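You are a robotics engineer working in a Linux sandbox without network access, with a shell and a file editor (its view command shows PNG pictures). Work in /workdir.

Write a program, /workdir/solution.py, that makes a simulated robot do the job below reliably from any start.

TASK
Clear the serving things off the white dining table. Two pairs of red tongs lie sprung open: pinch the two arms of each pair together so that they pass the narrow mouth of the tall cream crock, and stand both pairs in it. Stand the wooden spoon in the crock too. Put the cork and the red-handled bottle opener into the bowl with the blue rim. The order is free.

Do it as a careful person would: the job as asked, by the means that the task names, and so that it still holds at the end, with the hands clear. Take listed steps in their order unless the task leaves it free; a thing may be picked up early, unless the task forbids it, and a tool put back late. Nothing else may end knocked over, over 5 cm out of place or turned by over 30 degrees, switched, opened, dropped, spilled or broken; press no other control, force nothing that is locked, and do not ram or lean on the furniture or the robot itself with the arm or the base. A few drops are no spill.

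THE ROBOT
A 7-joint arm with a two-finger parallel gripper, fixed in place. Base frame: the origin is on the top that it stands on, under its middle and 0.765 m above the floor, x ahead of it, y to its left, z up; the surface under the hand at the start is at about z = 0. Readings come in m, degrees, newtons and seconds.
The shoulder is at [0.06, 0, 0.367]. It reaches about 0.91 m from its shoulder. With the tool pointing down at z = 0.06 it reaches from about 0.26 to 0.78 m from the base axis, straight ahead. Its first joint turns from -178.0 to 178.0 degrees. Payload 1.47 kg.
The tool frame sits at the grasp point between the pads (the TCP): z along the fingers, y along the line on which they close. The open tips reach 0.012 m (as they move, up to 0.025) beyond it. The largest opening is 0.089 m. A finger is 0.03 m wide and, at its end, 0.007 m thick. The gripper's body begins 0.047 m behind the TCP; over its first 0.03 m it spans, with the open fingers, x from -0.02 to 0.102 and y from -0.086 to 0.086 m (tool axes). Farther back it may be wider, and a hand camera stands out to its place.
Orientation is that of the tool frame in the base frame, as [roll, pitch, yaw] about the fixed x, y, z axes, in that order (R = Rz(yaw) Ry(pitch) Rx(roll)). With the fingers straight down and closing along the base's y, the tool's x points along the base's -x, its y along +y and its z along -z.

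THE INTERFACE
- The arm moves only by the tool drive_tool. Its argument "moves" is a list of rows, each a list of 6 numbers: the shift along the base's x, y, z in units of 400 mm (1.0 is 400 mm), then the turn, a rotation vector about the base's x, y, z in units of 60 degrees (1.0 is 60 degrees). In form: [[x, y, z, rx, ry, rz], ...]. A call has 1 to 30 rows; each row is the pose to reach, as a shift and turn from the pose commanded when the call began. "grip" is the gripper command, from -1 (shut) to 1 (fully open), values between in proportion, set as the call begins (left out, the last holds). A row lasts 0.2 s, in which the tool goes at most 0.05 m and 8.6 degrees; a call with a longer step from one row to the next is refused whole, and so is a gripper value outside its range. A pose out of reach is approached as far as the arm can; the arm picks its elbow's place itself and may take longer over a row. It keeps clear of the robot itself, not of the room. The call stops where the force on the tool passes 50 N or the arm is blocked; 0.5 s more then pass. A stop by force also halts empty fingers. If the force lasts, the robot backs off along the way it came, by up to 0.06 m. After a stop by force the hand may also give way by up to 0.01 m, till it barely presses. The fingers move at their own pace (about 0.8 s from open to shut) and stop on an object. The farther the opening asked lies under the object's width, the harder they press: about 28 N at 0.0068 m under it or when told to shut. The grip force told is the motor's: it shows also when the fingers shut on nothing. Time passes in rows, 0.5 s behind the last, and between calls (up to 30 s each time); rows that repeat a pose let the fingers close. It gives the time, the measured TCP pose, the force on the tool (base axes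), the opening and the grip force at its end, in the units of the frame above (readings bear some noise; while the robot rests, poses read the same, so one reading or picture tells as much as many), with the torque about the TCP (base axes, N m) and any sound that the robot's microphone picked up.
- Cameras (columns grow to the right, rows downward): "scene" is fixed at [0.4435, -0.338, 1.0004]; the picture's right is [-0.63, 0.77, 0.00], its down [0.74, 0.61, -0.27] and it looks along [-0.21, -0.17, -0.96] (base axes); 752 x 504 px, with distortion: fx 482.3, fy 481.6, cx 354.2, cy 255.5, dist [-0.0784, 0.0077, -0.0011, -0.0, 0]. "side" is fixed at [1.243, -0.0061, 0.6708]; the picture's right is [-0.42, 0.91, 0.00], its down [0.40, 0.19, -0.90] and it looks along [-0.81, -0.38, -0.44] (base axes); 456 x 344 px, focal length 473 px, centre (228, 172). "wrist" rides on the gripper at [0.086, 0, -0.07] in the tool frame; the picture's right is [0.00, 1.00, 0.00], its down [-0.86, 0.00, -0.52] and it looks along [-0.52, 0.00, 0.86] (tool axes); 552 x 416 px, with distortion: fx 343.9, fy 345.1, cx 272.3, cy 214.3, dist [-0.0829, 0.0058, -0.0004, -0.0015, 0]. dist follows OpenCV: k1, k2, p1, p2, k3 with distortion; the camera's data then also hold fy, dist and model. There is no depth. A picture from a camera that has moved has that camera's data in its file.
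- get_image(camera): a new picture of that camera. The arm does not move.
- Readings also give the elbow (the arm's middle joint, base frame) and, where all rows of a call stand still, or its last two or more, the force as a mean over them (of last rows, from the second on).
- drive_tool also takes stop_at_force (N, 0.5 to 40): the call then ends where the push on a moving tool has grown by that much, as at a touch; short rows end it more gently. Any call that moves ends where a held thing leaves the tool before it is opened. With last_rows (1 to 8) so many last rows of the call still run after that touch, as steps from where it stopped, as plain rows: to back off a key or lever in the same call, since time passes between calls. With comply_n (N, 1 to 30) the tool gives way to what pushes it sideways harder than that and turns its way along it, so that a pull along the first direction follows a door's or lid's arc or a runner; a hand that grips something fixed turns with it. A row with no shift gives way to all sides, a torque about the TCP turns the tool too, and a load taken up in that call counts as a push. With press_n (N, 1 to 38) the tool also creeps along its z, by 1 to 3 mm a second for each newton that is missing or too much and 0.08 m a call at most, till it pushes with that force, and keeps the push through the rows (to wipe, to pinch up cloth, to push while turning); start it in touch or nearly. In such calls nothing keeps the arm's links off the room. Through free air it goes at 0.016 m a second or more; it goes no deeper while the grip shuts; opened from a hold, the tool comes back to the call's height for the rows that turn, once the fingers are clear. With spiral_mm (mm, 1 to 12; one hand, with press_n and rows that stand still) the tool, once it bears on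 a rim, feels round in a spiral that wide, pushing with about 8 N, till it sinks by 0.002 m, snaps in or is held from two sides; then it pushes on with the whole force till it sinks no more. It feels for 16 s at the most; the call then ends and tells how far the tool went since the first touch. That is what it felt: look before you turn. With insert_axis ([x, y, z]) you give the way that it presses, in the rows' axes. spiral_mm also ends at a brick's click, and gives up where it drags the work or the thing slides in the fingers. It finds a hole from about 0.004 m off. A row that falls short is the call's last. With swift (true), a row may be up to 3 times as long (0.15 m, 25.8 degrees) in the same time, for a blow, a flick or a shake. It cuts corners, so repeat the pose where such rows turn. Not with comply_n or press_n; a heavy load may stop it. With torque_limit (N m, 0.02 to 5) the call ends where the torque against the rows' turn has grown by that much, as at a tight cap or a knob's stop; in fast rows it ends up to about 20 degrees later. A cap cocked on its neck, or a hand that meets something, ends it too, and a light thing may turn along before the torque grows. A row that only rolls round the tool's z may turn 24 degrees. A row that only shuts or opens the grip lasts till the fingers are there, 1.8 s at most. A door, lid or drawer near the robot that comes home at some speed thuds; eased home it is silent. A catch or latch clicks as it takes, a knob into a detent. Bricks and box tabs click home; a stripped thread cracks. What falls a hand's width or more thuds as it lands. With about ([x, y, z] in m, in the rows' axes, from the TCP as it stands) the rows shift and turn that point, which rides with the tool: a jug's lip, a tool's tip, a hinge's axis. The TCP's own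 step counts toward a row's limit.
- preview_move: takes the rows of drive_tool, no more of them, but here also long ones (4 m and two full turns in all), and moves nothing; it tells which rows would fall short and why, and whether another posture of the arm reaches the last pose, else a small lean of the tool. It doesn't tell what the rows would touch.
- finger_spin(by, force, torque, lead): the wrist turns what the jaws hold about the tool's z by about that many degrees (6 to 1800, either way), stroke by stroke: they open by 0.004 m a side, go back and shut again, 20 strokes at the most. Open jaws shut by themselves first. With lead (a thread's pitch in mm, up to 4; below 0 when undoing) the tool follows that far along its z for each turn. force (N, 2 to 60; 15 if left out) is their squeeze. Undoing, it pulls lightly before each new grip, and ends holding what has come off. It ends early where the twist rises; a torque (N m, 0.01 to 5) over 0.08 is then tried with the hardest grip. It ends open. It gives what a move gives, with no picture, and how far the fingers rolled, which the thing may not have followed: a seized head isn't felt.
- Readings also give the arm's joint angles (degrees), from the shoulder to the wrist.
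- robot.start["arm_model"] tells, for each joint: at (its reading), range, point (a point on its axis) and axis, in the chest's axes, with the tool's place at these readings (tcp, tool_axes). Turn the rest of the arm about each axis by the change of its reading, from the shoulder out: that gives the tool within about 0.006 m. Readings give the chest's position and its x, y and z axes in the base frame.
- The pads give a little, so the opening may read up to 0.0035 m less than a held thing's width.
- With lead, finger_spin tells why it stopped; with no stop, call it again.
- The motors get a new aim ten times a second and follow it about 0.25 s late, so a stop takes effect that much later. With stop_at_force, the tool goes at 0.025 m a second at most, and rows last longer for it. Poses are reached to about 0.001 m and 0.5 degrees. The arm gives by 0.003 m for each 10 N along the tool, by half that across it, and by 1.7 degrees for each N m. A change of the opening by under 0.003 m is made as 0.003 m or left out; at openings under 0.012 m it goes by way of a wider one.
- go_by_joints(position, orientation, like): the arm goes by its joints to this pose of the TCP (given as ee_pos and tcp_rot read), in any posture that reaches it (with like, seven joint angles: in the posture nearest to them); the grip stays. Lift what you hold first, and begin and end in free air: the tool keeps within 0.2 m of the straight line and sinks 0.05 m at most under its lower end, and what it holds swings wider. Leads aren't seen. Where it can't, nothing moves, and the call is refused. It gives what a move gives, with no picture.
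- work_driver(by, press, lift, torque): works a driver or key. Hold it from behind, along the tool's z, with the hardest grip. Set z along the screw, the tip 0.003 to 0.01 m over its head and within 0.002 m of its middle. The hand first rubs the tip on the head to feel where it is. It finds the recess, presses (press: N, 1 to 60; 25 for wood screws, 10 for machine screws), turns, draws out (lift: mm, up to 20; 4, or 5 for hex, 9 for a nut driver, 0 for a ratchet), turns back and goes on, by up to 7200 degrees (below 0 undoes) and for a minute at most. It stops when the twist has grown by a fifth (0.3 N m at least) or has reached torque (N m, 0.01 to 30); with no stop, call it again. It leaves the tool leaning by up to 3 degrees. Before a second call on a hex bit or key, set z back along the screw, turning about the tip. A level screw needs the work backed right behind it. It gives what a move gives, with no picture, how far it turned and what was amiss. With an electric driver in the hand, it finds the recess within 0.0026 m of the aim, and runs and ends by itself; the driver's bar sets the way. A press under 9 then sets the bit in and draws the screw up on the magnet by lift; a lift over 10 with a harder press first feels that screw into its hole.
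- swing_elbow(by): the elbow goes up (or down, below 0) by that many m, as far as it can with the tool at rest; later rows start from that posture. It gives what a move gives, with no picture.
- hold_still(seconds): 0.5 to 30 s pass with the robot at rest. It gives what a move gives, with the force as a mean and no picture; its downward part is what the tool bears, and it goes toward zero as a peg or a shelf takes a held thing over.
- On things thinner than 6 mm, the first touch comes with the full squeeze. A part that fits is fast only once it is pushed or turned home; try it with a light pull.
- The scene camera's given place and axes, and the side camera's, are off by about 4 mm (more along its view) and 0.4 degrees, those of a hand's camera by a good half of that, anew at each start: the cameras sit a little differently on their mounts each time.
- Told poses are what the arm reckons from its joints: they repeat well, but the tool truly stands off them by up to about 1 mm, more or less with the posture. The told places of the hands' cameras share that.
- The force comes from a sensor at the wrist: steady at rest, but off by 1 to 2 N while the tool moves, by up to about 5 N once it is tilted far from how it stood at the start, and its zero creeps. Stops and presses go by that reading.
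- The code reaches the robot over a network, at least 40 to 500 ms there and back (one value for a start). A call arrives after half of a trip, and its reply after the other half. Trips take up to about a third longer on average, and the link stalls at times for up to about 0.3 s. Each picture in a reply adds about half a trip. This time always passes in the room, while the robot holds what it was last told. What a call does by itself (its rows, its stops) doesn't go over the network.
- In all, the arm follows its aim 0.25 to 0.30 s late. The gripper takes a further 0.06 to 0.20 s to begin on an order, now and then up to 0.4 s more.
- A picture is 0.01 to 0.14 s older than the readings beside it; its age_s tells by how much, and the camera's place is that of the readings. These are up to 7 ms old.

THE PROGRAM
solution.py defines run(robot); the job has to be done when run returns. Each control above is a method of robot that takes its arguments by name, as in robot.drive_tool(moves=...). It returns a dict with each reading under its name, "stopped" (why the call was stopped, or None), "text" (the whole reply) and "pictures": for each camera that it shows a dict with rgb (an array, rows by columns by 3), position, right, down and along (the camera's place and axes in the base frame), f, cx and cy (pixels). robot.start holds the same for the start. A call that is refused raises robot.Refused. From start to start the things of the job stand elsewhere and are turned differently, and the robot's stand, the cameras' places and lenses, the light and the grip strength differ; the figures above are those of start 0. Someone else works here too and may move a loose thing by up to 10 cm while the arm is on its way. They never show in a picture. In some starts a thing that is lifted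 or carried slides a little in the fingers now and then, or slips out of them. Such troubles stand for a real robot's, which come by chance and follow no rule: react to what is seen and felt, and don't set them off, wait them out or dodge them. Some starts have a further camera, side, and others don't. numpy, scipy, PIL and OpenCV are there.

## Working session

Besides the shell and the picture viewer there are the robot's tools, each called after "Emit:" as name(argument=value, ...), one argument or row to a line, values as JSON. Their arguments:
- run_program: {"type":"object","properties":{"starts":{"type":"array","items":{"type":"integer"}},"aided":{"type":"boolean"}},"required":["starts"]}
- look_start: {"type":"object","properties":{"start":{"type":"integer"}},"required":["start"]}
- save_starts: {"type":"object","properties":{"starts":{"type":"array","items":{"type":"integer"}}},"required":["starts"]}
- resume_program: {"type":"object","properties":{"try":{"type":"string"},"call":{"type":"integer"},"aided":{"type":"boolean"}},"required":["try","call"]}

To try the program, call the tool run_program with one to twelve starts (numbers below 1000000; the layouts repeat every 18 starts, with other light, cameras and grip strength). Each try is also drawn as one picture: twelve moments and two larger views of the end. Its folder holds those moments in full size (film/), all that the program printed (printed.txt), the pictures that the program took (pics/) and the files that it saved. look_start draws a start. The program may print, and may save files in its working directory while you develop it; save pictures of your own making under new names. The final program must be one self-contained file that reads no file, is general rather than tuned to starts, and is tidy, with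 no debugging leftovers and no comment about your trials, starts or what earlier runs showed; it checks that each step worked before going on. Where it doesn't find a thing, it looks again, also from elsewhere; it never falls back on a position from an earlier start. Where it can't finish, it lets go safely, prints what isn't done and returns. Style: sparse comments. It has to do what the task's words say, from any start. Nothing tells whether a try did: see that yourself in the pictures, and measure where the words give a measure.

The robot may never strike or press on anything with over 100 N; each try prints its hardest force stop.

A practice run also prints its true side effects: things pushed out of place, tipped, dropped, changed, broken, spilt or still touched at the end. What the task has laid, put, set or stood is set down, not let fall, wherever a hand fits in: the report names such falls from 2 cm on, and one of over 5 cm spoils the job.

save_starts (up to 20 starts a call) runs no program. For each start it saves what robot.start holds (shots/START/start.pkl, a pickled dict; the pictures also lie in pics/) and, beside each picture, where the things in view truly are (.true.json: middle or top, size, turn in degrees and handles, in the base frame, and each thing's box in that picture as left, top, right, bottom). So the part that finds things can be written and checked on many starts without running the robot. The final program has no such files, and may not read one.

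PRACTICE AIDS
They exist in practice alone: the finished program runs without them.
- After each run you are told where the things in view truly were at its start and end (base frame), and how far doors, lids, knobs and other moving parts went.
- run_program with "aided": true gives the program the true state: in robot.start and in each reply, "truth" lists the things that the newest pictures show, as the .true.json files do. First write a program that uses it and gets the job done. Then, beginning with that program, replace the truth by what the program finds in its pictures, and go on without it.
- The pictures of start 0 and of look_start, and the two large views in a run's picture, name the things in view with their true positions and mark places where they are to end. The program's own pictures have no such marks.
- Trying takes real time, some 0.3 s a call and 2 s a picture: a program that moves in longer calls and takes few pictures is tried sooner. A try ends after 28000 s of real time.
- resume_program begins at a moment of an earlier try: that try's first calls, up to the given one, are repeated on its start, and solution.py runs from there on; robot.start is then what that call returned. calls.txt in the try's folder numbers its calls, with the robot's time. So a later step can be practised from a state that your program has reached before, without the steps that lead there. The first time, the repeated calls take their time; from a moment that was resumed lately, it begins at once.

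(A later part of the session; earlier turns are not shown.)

```bash
cd /workdir && cat src/25_things.py src/35_plan.py src/38_world.py
```

```text
# ---------------------------------------------------------------- the things

CROCK_RIM, CROCK_FLOOR, CROCK_NECK = 0.200, 0.005, 0.0365
CROCK = revolve([(0.056, 0.01), (0.056, 0.16), (0.046, 0.182), (0.045, 0.2), (0.04, 0.201), (CROCK_NECK, 0.188)], 0.006)
BOWL_RIM, BOWL_RADIUS = 0.065, 0.0655
BOWL_INSIDE = np.array([(0, 0.007), (0.03, 0.007), (0.044, 0.016), (0.054, 0.028), (0.059, 0.042), (0.063, BOWL_RIM)])
BOWL = revolve([*BOWL_INSIDE, (0.068, BOWL_RIM), (0.062, 0.03)])
TONGS_OPEN, TONGS_SHUT = rad(6.15), rad(-1.1)


def rod(x0, r0, x1, r1):
    return np.r_[circle(r0, x0, 10), circle(r1, x1, 10)][:, [2, 0, 1]]


def plate(outline, thickness):
    """An upright plate, from (x, half height) pairs."""
    return np.array([(x, y * thickness / 2, z * h) for x, h in outline for y in (-1, 1) for z in (-1, 1)])


Shape = collections.namedtuple("Shape", "colour coloured steel")


def tongs_shape(spread):
    """The hinge is the origin, the tips lie along x."""
    red = [np.concatenate([circle(r, side * z, 12) for r, z in ((0.0083, 0.0094), (0.0083, 0.0137), (0.0073, 0.0146))])
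           for side in (-1, 1)]
    steel = [np.r_[circle(0.0072, -0.009, 12), circle(0.0072, 0.009, 12)]]
    ring = [carry(pose(-0.0133 * X, a * Z), circle(0.0022, 0, 6)[:, [0, 2, 1]] + 0.0064 * X)
            for a in rad(np.arange(0, 361, 40))]
    red += [np.r_[a, b] for a, b in zip(ring, ring[1:])]
    for side in (-1, 1):
        arm = pose(turn=side * spread * Z) @ pose(side * 0.0064 * Y)
        tip = [(0.202, 0.007), (0.228, 0.0145), (0.245, 0.0145), (0.256, 0.009), (0.261, 0.002)]
        red += [carry(arm, plate([(0.022, 0.009), (0.16, 0.009)], 0.0034)), carry(arm, plate(tip, 0.0035))]
        steel += [carry(arm, plate([(a, 0.008), (b, 0.008)], 0.003)) for a, b in ((0.004, 0.022), (0.16, 0.202))]
    return Shape("red", red, steel)


def spoon_shape():
    oval = circle(1, 0, 16) * (0.043, 0.024, 0)
    handle = np.r_[rod(0, 0.002, 0.002, 0.0046), rod(0.006, 0.0062, 0.217, 0.0053)]
    return Shape("wood", [handle, np.r_[oval + (0.256, 0, 0.006), 0.6 * oval + (0.256, 0, -0.004)]], [])


def opener_shape():
    head = np.array([(x, y * s, z) for x, y in ((0.1, 0.008), (0.11, 0.02), (0.14, 0.018))
                     for s in (-1, 1) for z in (-0.003, 0.003)])
    handle = np.r_[rod(0, 0.007, 0.012, 0.0105), rod(0.035, 0.011, 0.088, 0.008)]
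    return Shape("red", [handle], [rod(0.088, 0.007, 0.1, 0.006), head])


def fill(parts, step=0.005):
    """Points all over convex parts."""
    points = np.concatenate([np.linspace(a, b, int(norm(a - b) / step * 1.5) + 2)
                             for part in parts for a, b in itertools.combinations(part, 2)])
    return points[np.unique(np.round(points / step), axis=0, return_index=True)[1]]


def chain(*runs):
    """Spheres along x, as (from, to, radius) runs."""
    return np.array([(x, 0, 0, r, 0.0) for a, b, r in runs for x in np.linspace(a, b, int((b - a) / 0.025) + 2)])


class Kind:
    """Shape, look and handling of one kind of thing. Its x axis runs to the end that goes in first."""

    def __init__(self, name, count, sure, shape, height, ends, balance, widths, spheres, pinched=None):
        self.name, self.count, self.sure = name, count, sure
        self.shape, self.held_shape = shape, pinched or shape
        self.cloud = fill(shape.coloured + shape.steel)
        self.height = height
        self.back, self.tip = ends
        self.balance = balance
        self.held_width, self.span = widths
        self.spheres = spheres


TONGS = Kind("tongs", 2, 0.52, tongs_shape(TONGS_OPEN), 0.015, (-0.022, 0.261), 0.115, (0.015, 0.052),
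             chain((0, 0.25, 0.015)), tongs_shape(TONGS_SHUT))
SPOON = Kind("wooden spoon", 1, 0.55, spoon_shape(), 0.006, (0, 0.299), 0.165, (0.012, 0.038),
             chain((0, 0.21, 0.008), (0.24, 0.275, 0.024)))
OPENER = Kind("bottle opener", 1, 0.62, opener_shape(), 0.011, (0, 0.14), 0.065, (0.021, 0.048),
              chain((0.01, 0.09, 0.011), (0.12, 0.12, 0.021)))
CORK = Kind("cork", 1, 0.42, Shape("wood", [rod(-0.022, 0.0115, 0.022, 0.0115)], []), 0.0115, (-0.022, 0.022), 0.0,
            (0.023, 0.05), chain((-0.011, 0.011, 0.016)))


class Thing:
    def __init__(self, kind, at):
        self.kind, self.at = kind, at

    @property
    def cloud(self):
        return carry(self.at, self.kind.cloud)

    @property
    def middle(self):
        return spot(self.at, self.kind.balance * X)

    def mask(self, view):
        return view.silhouette(self.kind.shape.coloured + self.kind.shape.steel, self.at)


def tool_on(point, along, pitch, flip, lowest):
    """The tool over a point, closing across 'along', with its z 'pitch' down from that direction.

    The pads cover the point as well as they can without the tips going under 'lowest'."""
    z = np.cos(pitch) * along - np.sin(pitch) * Z
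    x = np.sin(pitch) * along + np.cos(pitch) * Z
    height = point[2] - lowest
    inside = min(FINGER_HALF, height / 2 / max(abs(x[2]), 1e-6))
    depth = min((height - inside * abs(x[2])) / -z[2], 0.014)
    place = point + (FINGER_HALF - inside) * np.sign(x[2]) * x + (depth - finger_reach(0.018)) * z
    return frame(place, flip * x, z)


# ---------------------------------------------------------------- ways to take and to set down

Slot = collections.namedtuple("Slot", "foot neck lean_foot lean_neck")
# Offsets in the crock, ahead of the hand and to its left. Each thing enters behind the last and is leant
# forward to keep the mouth free; the second tongs lean back, so that their hinge passes that of the first.
SPOON_SLOT = Slot((0.008, 0), (0.002, 0), (0.008, 0), (0.017, 0.021))
TONGS_SLOTS = (Slot((-0.026, -0.004), (-0.013, -0.003), (-0.02, -0.003), (0.018, -0.006)),
               Slot((-0.026, 0), (-0.015, 0), (-0.012, 0), (-0.027, 0)))
DODGES = ((0, 0), (0.006, 0), (-0.005, 0), (0.002, -0.007), (0.002, 0.007), (0.012, 0))
HOVER = 0.23
BOWL_RELEASE = 0.01


def about(point, turn):
    return pose(point) @ pose(turn=turn) @ pose(-np.asarray(point))


def shifted(T, shift):
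    return pose(shift) @ T


def track_to(T, back):
    return np.stack([shifted(T, back), shifted(T, back / 2), T], -3)


def carried(kind, grip):
    return np.c_[carry(grip, kind.spheres[:, :3]), kind.spheres[:, 3:]]


def cork_grips(thing):
    """Tool poses, with prices, for an upright cork."""
    return [(tool_on(thing.middle + up * Z, heading(rad(a)), rad(pitch), flip, 0.009 + up), abs(pitch - 70) / 100 + 8 * up)
            for a in range(0, 360, 10) for pitch in (90, 75, 60, 48, 38, 29) for flip in (1, -1) for up in (0, 0.015)]


def lying_grips(thing, final):
    """Tool poses, with prices, across a lying thing; one for the crock is taken slantwise at its back end."""
    kind, along = thing.kind, unit(thing.at[:3, 0] * (1, 1, 0))
    pitches, rolls, flips, ideal = (35, 45, 60, 75, 90, 105, 120, 135, 145), (0,), (1, -1), (kind.balance, 90, 100)
    if kind is CORK:
        stations = (0,)
    elif kind is OPENER:
        stations, rolls, ideal = (0.025, 0.04, 0.055, 0.07), (0, -10, 10, -18, 18), (0.045, 90, 100)
    elif final:
        stations = (0.05, 0.04, 0.06) if kind is SPOON else (0.03,)
        pitches, flips, ideal = (54, 59, 64, 68), (-1,), (stations[0], 63, 12)
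    else:
        stations = (0.03, 0.06, 0.09, 0.115) + (0.15, 0.19) * (kind is SPOON)
    tools = []
    for station, pitch, roll, flip in itertools.product(stations, pitches, rolls, flips):
        point = spot(thing.at, station * X)
        lowest = 0.001 + (kind.span / 2 + 0.005) * abs(np.sin(rad(roll)))
        tools.append((about(point, rad(roll) * along) @ tool_on(point, along, rad(pitch), flip, lowest),
                      6 * abs(station - ideal[0]) + abs(pitch - ideal[1]) / ideal[2] + abs(roll) / 40))
    return tools


def grips(thing, final):
    """Ways to take the thing; those that are not final only serve to lay it elsewhere."""
    tools = cork_grips(thing) if abs(thing.at[2, 0]) > 0.7 else lying_grips(thing, final)
    return gather([(track_to(T, 0.07 * unit(Z - slant * T[:3, 2])), price + 0.05 * slant)
                   for T, price in tools for slant in (0, 3)])


def grip_of(thing, tool):
    """The thing's pose in the tool once the pads have centred it; a cork's y axis is laid along the tool's."""
    grip = inv(tool) @ thing.at
    along = grip[:3, 0] * (1, 0, 1)
    return frame(grip[:3, 3] * (1, 0, 1), along, np.cross(along, Y) if thing.kind is CORK else grip[:3, 2])


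def grip_opening(kind, grip):
    """Wide enough to come down around the thing where this grip takes it."""
    return kind.span + (kind is TONGS) * max(inv(grip)[0, 3] - 0.03, 0) * 2 * TONGS_OPEN


def followed(track, before, now):
    """The track moved along with its thing, or None if the thing lies much otherwise than before."""
    a, b = before.at[:3, 0], now.at[:3, 0]
    if a @ b < np.cos(rad(8)) or norm(now.middle - before.middle) > 0.025:
        return None
    return shifted(about(before.middle, np.cross(a, b)[2] * Z), (now.middle - before.middle) * (1, 1, 0)) @ track


@functools.cache
def bowl_poses(kind):
    """Poses in which the thing touches the inside of a bowl at the origin, priced by how far it would settle.

    The opener is longer than the bowl is wide, so it goes in slantwise with one end on the bottom."""
    if kind is CORK:
        places = [(0, 0), *circle(0.02, 0, 8)[:, :2], *circle(0.03, 0, 12)[:, :2], *circle(0.037, 0, 12)[:, :2]]
        choices = itertools.product(range(-180, 180, 15), (0,), places)
    else:
        choices = [(side * slope, roll, (-side * out, 0)) for side, slope, roll, out in itertools.product(
            (1, -1), (27, 33, 39, 46), (0, -20, 20, -35, 35), (0.018, 0.027, 0.036))]
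    poses, prices = [], []
    for slope, roll, place in choices:
        T = pose((*place, 0), rad(slope) * Y) @ pose(turn=rad(roll) * X) @ pose(-(kind.back + kind.tip) / 2 * X)
        cloud = carry(T, kind.cloud)
        radius = norm(cloud[:, :2], axis=1)
        T = raised(T, (np.where(radius < 0.069, np.interp(radius, *BOWL_INSIDE.T), 0) - cloud[:, 2]).max())
        for a, drop in itertools.product(rad(np.arange(0, 360, 15)), (0.002, 0.007, 0.012)):
            poses.append(pose(drop * Z, a * Z) @ T)
            prices.append(50 * (spot(T, kind.balance * X)[2] + drop) + abs(roll) / 100)
    return np.array(poses), np.array(prices) - min(prices)


def into_bowl(kind, grip, bowl, taken):
    """Ways to lay the held thing in the bowl, clear of the points in it that are taken."""
    poses, prices = bowl_poses(kind)
    useful = (poses[:, 2, :3] @ grip[2, :3] < -0.45) & (prices < 1.6)
    poses, prices = poses[useful], prices[useful]
    tools = poses @ inv(grip)
    if len(taken):
        tips = hand_spheres(kind.held_width + BOWL_RELEASE)[len(PALM):]
        spheres = np.r_[carried(kind, grip), tips[tips[:, 3] < 0.005]]
        near = cKDTree(taken[:, :2]).query(carry(tools, spheres[:, :3])[..., :2], distance_upper_bound=0.03)[0]
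        prices = prices + 90 * np.maximum(spheres[:, 3] + 0.004 - near, 0).max(1)
    return Ways(track_to(shifted(tools, np.r_[bowl, 0]), 0.09 * Z), prices + 0.4 * np.maximum(-tools[:, 2, 0], 0))


def standing(kind, crock, bearing, foot, neck):
    """The thing's pose with its tip on the crock's floor at 'foot' and its axis through 'neck' at the rim."""
    floor = pose((*crock, 0), bearing * Z)
    low, high = spot(floor, (*foot, CROCK_FLOOR)), spot(floor, (*neck, CROCK_RIM))
    return frame(low, low - high, -heading(bearing)) @ pose(-kind.tip * X)


def drawn_out(T, length):
    return T @ pose(-length * X)


def into_crock(kind, grip, crock, bearings, slot):
    """Ways into the crock and away. They begin beside it, where the hand's camera sees the rim."""
    pairs = []
    for bearing, price in bearings:
        entry = standing(kind, crock, bearing, slot.foot, slot.neck)
        down = [drawn_out(entry, length) @ inv(grip) for length in (HOVER, 0.15, 0.075, 0)]
        leant = standing(kind, crock, bearing, slot.lean_foot, slot.lean_neck) @ inv(grip)
        ahead, left = heading(bearing), heading(bearing + np.pi / 2)
        for side, back in itertools.product((0.125, -0.125), (0.11, 0.07)):
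            beside = [shifted(down[0], share * side * left - (0.07 + share * (back - 0.07)) * ahead) for share in (1, 0.5, 0)]
            pairs.append(([*beside, *down, leant, leant @ pose(-0.09 * Z)], price + 4 * (0.11 - back)))
    return gather(pairs)


def on_rim(crock, direction):
    """Ways to pinch the crock's wall on the side to which it is to be drawn; so it slides without tipping."""
    point, tangent = np.r_[crock, CROCK_RIM - 0.007] + 0.041 * direction, np.cross(Z, direction)
    return gather([(track_to(tool_on(point, tangent, rad(pitch), flip, CROCK_RIM - 0.02), 0.06 * Z), abs(pitch - 90) / 100)
                   for pitch in (90, 80, 100, 70, 110, 60, 120) for flip in (1, -1)])


# ---------------------------------------------------------------- what is where

KINDS = (TONGS, SPOON, OPENER, CORK)
FOR_BOWL = (OPENER, CORK)
CONTENTS = revolve([(0.045, CROCK_RIM), (0.075, 0.31), (0, 0.31)], 0.012)
REACH = 0.95


class World:
    def __init__(self, view):
        self.chart = Chart(view.place[:2] - view.axes[2, :2] * view.place[2] / view.axes[2, 2], 0.75, 0.003)
        self.table = find_table(view, self.chart)
        self.bouquet = find_bouquet(view, self.chart)[0]
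        self.vessels = {}
        self.loose, self.stood, self.laid = [], [], {}
        self.clutter = np.zeros((0, 3))
        self.mistakes, self.bumps = [], []

    @property
    def crock(self):
        return self.vessels[CROCK_LIP]

    @property
    def bowl(self):
        return self.vessels[BOWL_LIP]

    def lying(self, kind):
        return [thing for thing in self.loose if thing.kind is kind]

    def unplaced(self, kind):
        return kind.count - self.stood.count(kind) - (kind in self.laid)

    def taken_up(self, thing):
        """Notes that the thing is off the table; so it was in no vessel, whatever had been believed."""
        kind = thing.kind
        if not self.unplaced(kind):
            self.laid.pop(kind) if kind in FOR_BOWL else self.stood.remove(kind)
        self.loose.remove(thing)

    @contextlib.contextmanager
    def crock_at(self, xy):
        real, self.vessels[CROCK_LIP] = self.crock, xy
        yield
        self.vessels[CROCK_LIP] = real

    def vessel_clouds(self, emptied=None, without=None):
        contents = {CROCK_LIP: [CONTENTS] * bool(self.stood), BOWL_LIP: list(self.laid.values())}
        return [np.vstack([wall] + contents[rim] * (rim is not emptied)) + (*self.vessels[rim], 0)
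                for rim, wall in ((CROCK_LIP, CROCK), (BOWL_LIP, BOWL)) if rim in self.vessels and rim is not without]

    def room(self, without=None, emptied=None):
        """The obstacles, but for one thing or vessel, or for what is in one vessel."""
        things = [thing.cloud for thing in self.loose if thing is not without]
        return Room(self.bouquet, self.vessel_clouds(emptied, without) + things + [self.clutter])

    def on_table(self, xy, margin=0.0):
        return ((depth_in(self.table, xy) > margin) & (norm(xy, axis=-1) < REACH)
                & (norm(xy - self.bouquet, axis=-1) > VASE_RADIUS + margin)
                & (norm(np.maximum(np.maximum(STAND[0, :2] - xy, xy - STAND[1, :2]), 0), axis=-1) > max(margin, 0)))

    def past_fixtures(self, view):
        flowers = view.balls(np.array([(*self.bouquet, z) for z in (0.04, 0.11, 0.18, 0.32)]), (0.045,) * 3 + (0.11,))
        return view.without(flowers | view.silhouette([np.array(list(itertools.product(*STAND.T)))], np.eye(4)))

    def open_table(self, view, skip=None):
        """The view without all that is known to stand in it."""
        view = self.past_fixtures(view).without(view.silhouette(self.vessel_clouds(), np.eye(4)))
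        for thing in self.loose:
            view = view if thing is skip else view.without(thing.mask(view))
        return view

    def spot_vessel(self, view, rim):
        """Notes where the view shows the vessel, near its last place if it is still there; tells whether it does."""
        view = self.past_fixtures(view)
        known = self.vessels.get(rim)
        areas = [(self.chart.xy.mean((0, 1)), 0.6)] if known is None else [(known, 0.02), (known, 0.16)]
        fits = [find_rim(view, rim, *area, lambda xy: self.on_table(xy, 0.04)) for area in areas]
        xy, score, _ = max(zip(fits, (0.05, 0)), key=lambda pair: pair[0][1] + pair[1])[0]
        if score > rim.sure:
            self.vessels[rim] = xy
        return score > rim.sure

    def spot_thing(self, view, kind, chart, skip=None):
        def allowed(xy):
            fresh = [norm(xy - place, axis=-1) > 0.025 for mistaken, place in self.mistakes if mistaken is kind]
            return np.all([self.on_table(xy, 0.003 if kind is CORK else -0.015), *fresh], 0)

        return search(self.open_table(view, skip), kind, chart, allowed)

    def note(self, thing, former=None):
        self.loose = [other for other in self.loose if other is not former] + [thing]
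        self.clutter = self.clutter[cKDTree(thing.cloud[:, :2]).query(self.clutter[:, :2])[0] > 0.025]

    def spot_in_bowl(self, view, kind):
        """Notes where the thing's colour shows in the bowl; tells whether it does."""
        chart = Chart(self.bowl, 0.06, 0.002)
        pixels = chart.pixels(view, 0.03)
        inside = sample(view.balls([np.r_[self.bowl, 0.05]], [0.062]) * view.seen, pixels)
        colour = np.uint8(sample(view.layers[kind.shape.colour], pixels) * inside > 0.6)
        xy = chart.xy[cv2.morphologyEx(colour, cv2.MORPH_OPEN, disc(2)) > 0]
        if len(xy) > 25:
            points = np.c_[xy, np.full(len(xy), 0.03)][::4]
            points = carry(leaning_opener(view, self.bowl), kind.cloud) if kind is OPENER else points
            self.laid[kind] = points - (*self.bowl, 0)
        return len(xy) > 25

    def survey(self, view):
        """Takes stock from a view of the whole table; tells which vessels it does not show."""
        self.table = cv2.convexHull(np.r_[self.table, find_table(view, self.chart)])[:, 0]
        bouquet, visible = find_bouquet(view, self.chart)
        if visible > 0.6:
            self.bouquet = bouquet
        lost = [rim for rim in (CROCK_LIP, BOWL_LIP) if not self.spot_vessel(view, rim)]
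        self.loose = []
        for kind in KINDS:
            if kind in FOR_BOWL and BOWL_LIP not in lost and self.spot_in_bowl(view, kind):
                continue
            for _ in range(kind.count):
                thing = self.spot_thing(view, kind, self.chart)
                if thing is None:
                    break
                self.loose.append(thing)
        self.clutter = find_clutter(self.open_table(view), self.chart, self.table)
        return lost
```

```bash
cd /workdir && cat src/30_vision.py; cat dev/log.py
```

```text
# ---------------------------------------------------------------- pictures

def ramp(value, low, high):
    return np.clip((value - low) / (high - low), 0, 1).astype(np.float32)


def blur(layer, sigma):
    return cv2.GaussianBlur(layer, (0, 0), sigma)


def disc(radius):
    return cv2.getStructuringElement(cv2.MORPH_ELLIPSE, (2 * int(radius) + 1,) * 2)


def sample(layer, pixels):
    rows = pixels.reshape(-1, pixels.shape[-2], 2)
    return cv2.remap(layer, rows, None, cv2.INTER_LINEAR).reshape(pixels.shape[:-1] + layer.shape[2:])


class View:
    """A picture with its camera, its colours weighed against white, and what the robot leaves visible."""

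    def __init__(self, picture, centres, radii, on_hand):
        self.place = np.array(picture["position"])
        self.axes = np.array([picture[name] for name in ("right", "down", "along")])
        self.focal = np.array([picture["f"], picture.get("fy", picture["f"])])
        self.centre = np.array([picture["cx"], picture["cy"]])
        self.lens = picture.get("dist", np.zeros(5))
        rgb = np.asarray(picture["rgb"], np.float32)
        self.shape = rgb.shape[:2]
        pale = rgb[np.ptp(rgb, axis=2) <= max(0.25 * rgb.mean(), np.percentile(np.ptp(rgb, axis=2), 10))]
        white = np.median(pale[pale.sum(1) >= np.percentile(pale.sum(1), 60)], 0) + 1
        r, g, b = blur(rgb / white, 0.6).transpose(2, 0, 1)
        self.light = (r + g + b) / 3
        warm, yellow = (r - g) / (r + g + 0.05), (g - b) / (g + b + 0.05)
        red = ramp(warm - 0.65 * np.maximum(yellow, 0), 0.05, 0.22)
        self.layers = {"red": red, "wood": ramp(np.minimum(yellow / 0.21, warm / 0.13), 0.35, 0.75) * (1 - red),
                       "leaf": ramp(np.minimum(-warm, yellow), 0.015, 0.05), "blue": (b - r) / (b + r + 0.1),
                       "tint": np.hypot(warm, yellow), "light": self.light, "shade": np.log(g + 0.05)}
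        self.layers["plain"] = ramp(self.light, 0.25, 0.4) * ramp(-self.layers["tint"], -0.14, -0.09)
        self.layers["pale"] = ramp(-np.abs(warm), -0.14, -0.09)
        self.layers["grain"] = blur(np.abs(self.layers["shade"] - blur(self.layers["shade"], 2.5)), 1)
        hidden = self.balls(centres, radii + (0.004 if on_hand else 0.012)) > 0
        if on_hand:
            hidden &= (self.light < 0.5) & (red + self.layers["wood"] < 0.3)
        self.seen = (~hidden).astype(np.float32)
        self._slopes = {}

    def without(self, mask):
        view = copy.copy(self)
        view.seen = self.seen * (cv2.dilate(mask, disc(3)) == 0)
        return view

    def pixels(self, P):
        x, y, z = np.moveaxis((P - self.place) @ self.axes.T, -1, 0)
        x, y = x / np.maximum(z, 1e-4), y / np.maximum(z, 1e-4)
        r = np.minimum(x * x + y * y, 2.5)
        k1, k2, p1, p2, k3 = self.lens
        gain = 1 + r * (k1 + r * (k2 + r * k3))
        lens = np.stack([x * (gain + 2 * p1 * y + 2 * p2 * x) + p2 * r,
                         y * (gain + 2 * p1 * y + 2 * p2 * x) + p1 * r], -1)
        return np.where(z[..., None] > 0.005, np.clip(lens * self.focal + self.centre, -9000, 9000), -9000).astype("f")

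    def balls(self, centres, radii):
        mask = np.zeros(self.shape, np.uint8)
        for centre, radius in zip(centres, radii):
            if (centre - self.place) @ self.axes[2] > radius + 0.005:
                rim = carry(frame(centre, centre - self.place, self.axes[0]), circle(radius, 0, 14)[:, [2, 0, 1]])
                cv2.fillConvexPoly(mask, cv2.convexHull(np.round(self.pixels(rim)).astype(np.int32)), 1)
        return mask

    def silhouette(self, parts, T, screens=()):
        """The pixels that convex parts cover, but for those where a screen stands in front."""
        mask = np.zeros(self.shape, np.uint8)
        shapes = [(carry(T, part), value) for value, group in enumerate((screens, parts)) for part in group]
        for points, value in sorted(shapes, key=lambda shape: -norm(shape[0].mean(0) - self.place)):
            corners = self.pixels(points)
            if np.abs(corners).max() < 2000:
                cv2.fillConvexPoly(mask, cv2.convexHull(np.round(corners * 8).astype(np.int32)), value, shift=3)
        return mask

    def outline(self, shape, T):
        """Points on the outline of the coloured parts, and the outward normals there, as long as their share."""
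        points, normals = [np.zeros((1, 3))], [np.zeros((1, 2))]
        for part in shape.coloured:
            corners = self.pixels(carry(T, part))
            hull = cv2.convexHull(corners, returnPoints=False).ravel()
            for i, j in zip(hull, np.roll(hull, -1)) if np.abs(corners).max() < 2000 else ():
                along = corners[j] - corners[i]
                count = int(norm(along) / 7) + 1
                points.append(np.linspace(part[i], part[j], 2 * count + 1)[1::2])
                normals.append(np.tile([along[1], -along[0]], (count, 1)) / count)
        points, normals = np.concatenate(points), np.concatenate(normals)
        mask = self.silhouette(shape.coloured, T, shape.steel).astype("f")
        inner, outer = (sample(mask, (self.pixels(carry(T, points)) + step * unit(normals + 1e-9)).astype("f"))
                        for step in (-0.7, 2))
        free = (inner > 0.3) & (outer < 0.5)
        free[0] = True
        return points[free], normals[free].astype("f")

    def slope(self, colour, sigma):
        if (colour, sigma) not in self._slopes:
            down, right = np.gradient(blur(self.layers[colour], sigma))
            self._slopes[colour, sigma] = np.dstack([right, down]) * 2.5 * sigma
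        return self._slopes[colour, sigma]

    def mean(self, layer, mask):
        return np.sum(self.layers[layer] * self.seen * mask) / (np.sum(self.seen * mask) + 3)

    def match(self, shape, T, strict=1.0):
        """How well the colour fills the thing's silhouette and no more, and which share of it is visible."""
        inside = self.silhouette(shape.coloured, T, shape.steel)
        band = cv2.dilate(inside, disc(6)) - cv2.dilate(inside, disc(2))
        within, around = self.mean(shape.colour, inside), self.mean(shape.colour, band)
        points = np.concatenate([np.linspace(part.min(0), part.max(0), 2 + int(np.ptp(part[:, 0]) / 0.01))
                                 for part in shape.coloured])
        return within - strict * around, sample(self.seen, self.pixels(carry(T, points))).mean()


class Chart:
    """A square map of a level plane."""

    def __init__(self, middle, reach, cell):
        self.cell = cell
        steps = np.arange(-reach, reach + cell / 2, cell)
        self.xy = np.stack(np.meshgrid(steps, steps), -1) + middle

    def pixels(self, view, height):
        return view.pixels(np.dstack([self.xy, np.full(self.xy.shape[:2], height)]))

    def peaks(self, score, count, apart):
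        """The best places, with their rows and columns."""
        score = score.copy()
        for _ in range(count):
            index = np.unravel_index(score.argmax(), score.shape)
            yield self.xy[index], index
            score[norm(self.xy - self.xy[index], axis=-1) < apart] = -9


# ---------------------------------------------------------------- finding things

def nudges(T, pivot, moves, amounts):
    """T after small moves (rows of shift and turn) about the pivot, one result for each row of amounts."""
    twists = amounts @ moves
    M = np.tile(np.eye(4), (len(amounts), 1, 1))
    M[:, :3, :3] = Rotation.from_rotvec(twists[:, 3:]).as_matrix()
    M[:, :3, 3] = twists[:, :3] + pivot - M[:, :3, :3] @ pivot
    return M @ T


def fit(views, shape, T, pivot, moves, coarse):
    """The pose near T whose outline lies best on the colour's edges; moves are the likely errors."""
    rng = np.random.default_rng(0)
    moves = np.array(moves)
    mean, spread = np.zeros(len(moves)), np.eye(len(moves))
    for sigma, count in ((coarse, 700), (coarse / 2, 250), (1.2, 160), (1.2, 120)):
        best = nudges(T, pivot, moves, mean[None])[0]
        outlines = [view.outline(shape, best) for view in views]
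        for _ in range(4):
            amounts = rng.multivariate_normal(mean, spread, count)
            poses = nudges(T, pivot, moves, amounts)
            score = -0.002 * (amounts ** 2).sum(1)
            for view, (points, normals) in zip(views, outlines):
                slopes = sample(view.slope(shape.colour, sigma), view.pixels(carry(poses, points)))
                score -= (slopes * normals).sum((1, 2)) / (norm(normals, axis=1).sum() + 1)
            elite = amounts[np.argsort(-score)[:max(count // 12, 14)]]
            mean, spread = elite.mean(0), 1.6 * np.cov(elite.T) + 1e-5 * np.eye(len(moves))
    return nudges(T, pivot, moves, mean[None])[0]


def sliding(shift, turn):
    return [np.r_[shift * X, 0, 0, 0], np.r_[shift * Y, 0, 0, 0], np.r_[0, 0, 0, turn * Z]]


def head_first(view, thing):
    """The opener, turned round if its steel head shows at the handle's other end."""
    grain = view.layers["grain"] * cv2.erode(view.seen, disc(4))
    both = [thing.at, thing.at @ pose(0.088 * X, np.pi * Z)]
    heads = [view.silhouette(OPENER.shape.steel[1:], T) for T in both]
    ahead, behind = (np.sum(grain * head) / (head.sum() + 1) for head in heads)
    return Thing(OPENER, both[int(behind > ahead + 0.012)])


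def settle(view, thing, shift):
    """The thing where it fits best on the table nearby, and how surely it is there."""
    kind = thing.kind
    thing = head_first(view, thing) if kind is OPENER else thing
    coarse = np.clip(shift * view.focal[0] / norm(thing.middle - view.place), 3, 10)
    moves = sliding(shift, min(shift / (kind.tip - kind.balance), 0.3))
    thing = Thing(kind, fit([view], kind.shape, thing.at, thing.middle, moves, coarse))
    quality, visible = view.match(kind.shape, thing.at)
    around = cv2.dilate(view.silhouette(kind.shape.coloured, thing.at), disc(9))
    plain = view.without(thing.mask(view)).mean("plain", around)
    return thing, quality * min(visible / 0.7, 1) * min(plain / 0.75, 1)


def between_pads(above, close, thing, pivot):
    """Whether the thing still lies where it did before the hand came down."""
    shape = thing.kind.shape
    moves = sliding(0.003, rad(1)) + [np.r_[0.003 * Z, 0, 0, 0], np.r_[0, 0, 0, rad(1) * thing.at[:3, 1]]]
    at = fit([above, close], shape, thing.at, pivot, moves, 10.0)
    alone = fit([close], shape, at, pivot, sliding(0.004, rad(1.5)), 10.0)
    quality, visible = close.match(shape, alone)
    moved = norm(spot(alone @ inv(at), pivot) - pivot)
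    return quality > 0.4 and visible > 0.25 and moved < 0.006


def in_hand(view, kind, at, pivot, wide):
    """Where a held thing fits best near the pose 'at', and how well; it may have slid and turned between the pads."""
    along, across, up = at[:3, :3].T
    slide = 0.0008 if kind is SPOON else 0.005
    moves = [np.r_[slide * along, 0, 0, 0], np.r_[0.003 * up, 0, 0, 0], np.r_[0, 0, 0, rad(3) * across],
             np.r_[0.002 * across, 0, 0, 0], np.r_[0, 0, 0, rad(0.5) * up], np.r_[0, 0, 0, rad(2) * along]]
    starts = [(0, 0, 0)]
    if wide:
        starts += [(0, 2, 0), (0, -2, 0), (2.5, 0, 0), (-2.5, 0, 0), (0, 0, 2.5), (0, 0, -2.5), (0, 0, 5), (0, 0, -5)]
    poses = [fit([view], kind.held_shape, T, pivot, moves, 7.0)
             for T in nudges(at, pivot, np.array(moves[:3]), np.array(starts))]
    qualities = np.array([view.match(kind.held_shape, T, 0.6)[0] for T in poses])
    best = np.argmax(qualities - 0.006 * norm(starts, axis=1))
    return poses[best], qualities[best]


def leaning_opener(view, bowl):
    """The pose in which the opener leans in the bowl, with its head down or up."""
    red, fits = blur(view.layers["red"], 2), []
    for side in (1, -1):
        poses = np.array([pose((*bowl, 0), a * Z) @ pose((-side * 0.027, 0, 0.052), side * rad(31) * Y) @ pose(-0.07 * X)
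                          for a in rad(np.arange(0, 360, 6))])
        guess = poses[sample(red, view.pixels(carry(poses, np.linspace(0.005 * X, 0.085 * X, 12)))).mean(1).argmax()]
        at = fit([view], OPENER.shape, guess, spot(guess, 0.045 * X), sliding(0.008, 0.15), 6.0)
        fits.append((view.match(OPENER.shape, at)[0] - 10 * abs((inv(guess) @ at)[0, 3]), at))
    return max(fits, key=lambda pair: pair[0])[1]


def resting(kind):
    """The ways in which the kind lies on the table with its middle over the origin."""
    flat = [pose(turn=a * Z) @ pose((-kind.balance, 0, kind.height)) for a in rad(np.arange(0, 360, 5))]
    return [frame(kind.tip * Z, Z, X)] + flat[:36:6] if kind is CORK else flat


def search(view, kind, chart, allowed):
    """The thing of this kind that shows best on the chart with its middle in an allowed place, or None."""
    layer = blur(sample(view.layers[kind.shape.colour] * view.seen, chart.pixels(view, kind.height)), 0.8)
    half = int((max(kind.tip - kind.balance, kind.balance - kind.back) + 0.03) / chart.cell)
    poses, scores = resting(kind), []
    for T in poses:
        inside = np.zeros((2 * half + 1,) * 2, np.uint8)
        for part in kind.shape.coloured:
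            corners = np.round((carry(T, part)[:, :2] / chart.cell + half) * 8).astype(np.int32)
            cv2.fillConvexPoly(inside, cv2.convexHull(corners), 1, shift=3)
        band = cv2.dilate(inside, disc(0.024 / chart.cell)) - cv2.dilate(inside, disc(0.01 / chart.cell))
        scores.append(cv2.filter2D(layer, -1, np.float32(inside / inside.sum() - 1.5 * band / band.sum())))
    scores = np.array(scores)
    score = np.where(allowed(chart.xy), scores.max(0), -1)
    best, found = kind.sure, None
    for xy, index in chart.peaks(score, 4, 0.03):
        own = scores[(slice(None), *index)]
        for k in ([0, 1 + own[1:].argmax()] if kind is CORK else [own.argmax()]) if score[index] > 0.15 else ():
            thing, quality = settle(view, Thing(kind, pose((*xy, 0)) @ poses[k]), 0.007)
            quality -= 0.06 * (kind is CORK and k > 0)
            if quality > best and allowed(thing.middle[:2]):
                best, found = quality, thing
    return found


# A cue is a radius that is lower in the layer than the rim, by how much at best, and the cue's weight.
Rim = collections.namedtuple("Rim", "name layer height radius cues sure")
CROCK_LIP = Rim("crock", "shade", CROCK_RIM, 0.042, ((0.034, 0.25, 0.3), (0.039, 0.1, 0.35), (0.0445, 0.06, 0.35)), 0.36)
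BOWL_LIP = Rim("bowl", "blue", BOWL_RIM, BOWL_RADIUS, ((0.0595, 0.04, 0.6), (0.0715, 0.04, 0.4)), 0.48)


def find_rim(view, rim, middle, reach, allowed=None):
    """The middle of a vessel's rim within reach, how well it fits, and how much of the rim is visible."""
    rays = circle(1, 0, 48)[:, :2]
    for cell in (max(reach / 250, 0.0012), 0.0005):
        edge = int(0.075 / cell) + 1
        chart = Chart(middle, reach + edge * cell, cell)
        pixels = chart.pixels(view, rim.height)
        size = len(pixels) - 2 * edge

        def on_ring(layer, radius):
            return [layer[edge + j:edge + j + size, edge + i:edge + i + size]
                    for i, j in np.round(rays * radius / cell).astype(int)]

        seen = sample(view.seen, pixels) > 0.99
        pale = sample(view.layers["pale"], pixels)
        layer = blur(sample(view.layers[rim.layer], pixels), 0.6)
        score, visible = np.zeros((2, size, size), np.float32)
        for radius, full, weight in rim.cues:
            rings = [on_ring(m, r) for m in (layer, seen) for r in (rim.radius, radius)]
            for a, b, a_seen, b_seen, clean in zip(*rings, on_ring(pale, rim.radius)):
                score += weight * np.tanh((a - b) / full) * (a_seen & b_seen) * clean
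                visible += weight * (a_seen & b_seen)
        places = chart.xy[edge:-edge, edge:-edge]
        ranking = np.where(allowed(places) if allowed else True, score / np.maximum(visible, 34), -1)
        row, column = np.unravel_index(ranking.argmax(), score.shape)
        middle, reach = places[row, column], 0.005
    return middle, score[row, column] / max(visible[row, column], 18), visible[row, column] / len(rays)


def find_bouquet(view, chart):
    """The middle of the leaves and how much of them is visible."""
    pixels = chart.pixels(view, 0.31)
    seen = sample(view.seen, pixels)
    crown = disc(0.09 / chart.cell).astype("f")
    score = cv2.filter2D(seen * (sample(view.layers["leaf"], pixels) - 0.25), -1, crown / crown.sum())
    xy, index = next(chart.peaks(score, 1, 0))
    return xy, seen[norm(chart.xy - xy, axis=-1) < 0.1].mean() * (score[index] > 0.05)


def find_table(view, chart):
    """The outline of the table's visible part."""
    white = sample((view.light > 0.7) * (view.layers["tint"] < 0.07) * view.seen, chart.pixels(view, 0)) > 0.5
    white = cv2.morphologyEx(white.astype(np.uint8), cv2.MORPH_OPEN, disc(0.015 / chart.cell))
    count, labels, stats, _ = cv2.connectedComponentsWithStats(cv2.dilate(white, disc(0.03 / chart.cell)))
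    if count < 2:
        raise Trouble("the table is not in view")
    top = chart.xy[(labels == 1 + stats[1:, cv2.CC_STAT_AREA].argmax()) & (white > 0)]

    def edge(angle):
        """The longest straight end of the white in this direction, and how far out it lies."""
        out = top[::3] @ heading(angle)[:2]
        counts, steps = np.histogram(out, np.arange(np.median(out), out.max() + 0.03, 0.004))
        drops = (counts[:-3] - 3 * counts[3:]) * 3 * chart.cell ** 2 / 0.004
        return drops.max(), steps[drops.argmax() + 3]

    sides = np.arange(4) * np.pi / 2
    turn = max(rad(np.arange(0, 90, 1.0)), key=lambda a: sum(edge(a + side)[0] for side in sides))
    for angle, (length, out) in [(turn + side, edge(turn + side)) for side in sides]:
        if length > 0.15:
            top = top[top @ heading(angle)[:2] < out]
    return cv2.convexHull(top.astype("f"))[:, 0]


def find_clutter(view, chart, table):
    """Points on what lies on the table and is not known."""
    odd = sample((1 - view.layers["plain"]) * view.seen, chart.pixels(view, 0.012)) > 0.35
    odd = np.uint8(odd & (depth_in(table, chart.xy) > 0.012))
    odd = cv2.morphologyEx(cv2.morphologyEx(odd, cv2.MORPH_CLOSE, disc(0.009 / chart.cell)),
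                           cv2.MORPH_OPEN, disc(0.012 / chart.cell))
    xy = chart.xy[::2, ::2][cv2.dilate(odd, disc(1))[::2, ::2] > 0]
    return np.c_[xy, np.full(len(xy), 0.024)]


def depth_in(outline, xy):
    """How far points lie inside a convex outline."""
    sides = unit(np.roll(outline, -1, 0) - outline)
    inward = np.c_[-sides[:, 1], sides[:, 0]]
    return (xy @ inward.T - (outline * inward).sum(1)).min(-1)


# ---- development logging
import time as _time, traceback as _tb
_run = run
def run(robot):
    np.set_printoptions(precision=4,suppress=True,linewidth=200)
    f=open('log.txt','w'); S=dict(depth=0,pic=0,truth=[],job=None,call=0); dumps={}
    def L(*a):
        j=S['job']; t=j.driver.reading.get('time',0) if j else 0
        print(f'{t:6.1f} c{S["call"]:<3d}'+' '*S['depth'],*a,file=f,flush=True)
    def ts(t):
        a=t.at; return f'{t.kind.name[:5]}@{t.middle.round(4)} yaw{np.degrees(np.arctan2(a[1,0],a[0,0])):.1f} el{np.degrees(np.arcsin(np.clip(a[2,0],-1,1))):.1f}'
    def true(kind,near):
        c=[x for x in (from_truth(t) for t in S['truth'] if 'yaw' in t and 'tilt' in t) if x and x.kind is kind]
        return min(c,key=lambda x:norm(x.middle-near)) if c else None
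    def err(t):
        x=true(t.kind,t.middle)
        if x is None: return ''
        d=(t.middle-x.middle)*1e3; return f' e({d[0]:.0f},{d[1]:.0f},{np.degrees(np.cross(x.at[:3,0],t.at[:3,0])[2]):.0f}d)'
    def gs(h):
        if not h: return 'None'
        g=h.grip; return f'st{inv(g)[:3,3].round(4)} ax{g[:3,0].round(3)}'
    def fmt(a):
        if isinstance(a,Thing): return ts(a)
        if isinstance(a,(Kind,Rim)): return a.name
        if isinstance(a,(bool,int,str,np.bool_)) or a is None: return str(a)
        if isinstance(a,float): return f'{a:.4f}'
        if isinstance(a,np.ndarray) and a.size<=3: return str(a)
        return '.'
    class R:
        Refused=robot.Refused; start=robot.start
        def __getattr__(s,n):
            def call(**k):
                S['call']+=1
                try: r=getattr(robot,n)(**k)
                except robot.Refused as e: L('REFUSED',n,str(e)[:150]); raise
                if n=='get_image':
                    S['pic']+=1; S['truth']=r.get('truth',[]); L('pic',S['pic'],k['camera'])
                elif r.get('stopped') or 'grip' in k or r.get('sound'): L(n,'grip' if 'grip' in k else '',(r.get('stopped') or '')[:40],r.get('sound') or '','p',np.array(r['ee_pos']),'w',r['grip_width'],'F',r['force'])
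                return r
            return call
    def wrap(cls,name,after=None,quiet=False):
        old=getattr(cls,name)
        def new(self,*a,**k):
            if not quiet: L(name,*map(fmt,a))
            S['depth']+=1; t0=_time.process_time()
            try: r=old(self,*a,**k)
            except Trouble as e: L('!!',name,type(e).__name__,e); raise
            finally: S['depth']-=1
            if after: L('->',name,after(self,r,*a),f'cpu{_time.process_time()-t0:.0f}' if _time.process_time()-t0>2 else '')
            return r
        setattr(cls,name,new)
    def wrapf(name,after):
        old=globals()[name]
        def new(*a):
            r=old(*a); L(name,after(r,*a)); return r
        globals()[name]=new
    def vt(n):
        t=[t for t in S['truth'] if n in t['name']]; return np.array(t[0].get('centre',t[0].get('top'))[:2]) if t else None
    for n in 'take lift lay_in_bowl stand_in_crock lay_on_table draw_crock put_crock_back recover withdraw sweep peer_at clear_away look_for'.split(): wrap(Job,n)
    wrap(Job,'insert',lambda j,r,*a:f'{r} tip {j.tip()}')
    wrap(Job,'set_down',lambda j,r,*a:f'{r:.4f} F{j.driver.force}',True)
    wrap(Job,'align_cameras',lambda j,r:j.scene_shift)
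    wrap(Job,'way_aside',lambda j,r,*a:r)
    wrap(Job,'go',lambda j,r,q:f'{np.degrees(q).round()} off{np.degrees(j.driver.joints-q).round()}',True)
    wrap(Job,'refind',lambda j,r,*a:ts(r)+err(r),True)
    def raw(j):
        at=j.driver.tool@j.held.grip; m=spot(at,.13*X); c=[t for t in S['truth'] if t['name']==j.held.kind.name and norm(np.array(t['centre'])-m)<.06]
        if c: print(json.dumps(dict(at=at.tolist(),tool=j.driver.tool.tolist(),t=c[0],pic=S['pic'])),file=G,flush=True)
        return ''
    import json; G=open('held.txt','w')
    wrap(Job,'find_grip',lambda j,r,*a:gs(j.held)+raw(j),True)
    wrap(World,'spot_vessel',lambda w,r,v,rim:f'{rim.name} {r} '+(f'e{((w.vessels[rim]-vt(rim.name))*1e3).round()}' if rim in w.vessels and vt(rim.name) is not None else str(w.vessels.get(rim))),True)
    wrap(World,'spot_in_bowl',lambda w,r,v,k:f'{k.name} {r}',True)
    wrap(World,'survey',lambda w,r,v:f'lost {[x.name for x in r]} stood {[k.name for k in w.stood]} laid {[k.name for k in w.laid]} clutter {len(w.clutter)}'+''.join(f' | {t.kind.name[:3]}'+err(t) for t in w.loose),True)
    wrapf('between_pads',lambda r,a,c,t,p:str(r)+err(t))
    wrapf('in_hand',lambda r,*a:f'q{r[1]:.2f}')
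    _fr=find_rim
    def fr(view,rim,middle,reach,allowed=None):
        r=_fr(view,rim,middle,reach,allowed)
        if allowed is None: L('find_rim',rim.name,r[0]-middle,f'{r[1]:.2f} vis{r[2]:.2f}')
        return r
    globals()['find_rim']=fr
    oi=Job.__init__
    def init(j,r): oi(j,r); S['job']=j
    Job.__init__=init
    if 'prepare' in globals(): prepare()
    try: _run(R())
    except Exception: L(_tb.format_exc()); raise
    L('END cpu',_time.process_time()); json.dump(S['truth'],open('end.json','w'))
```

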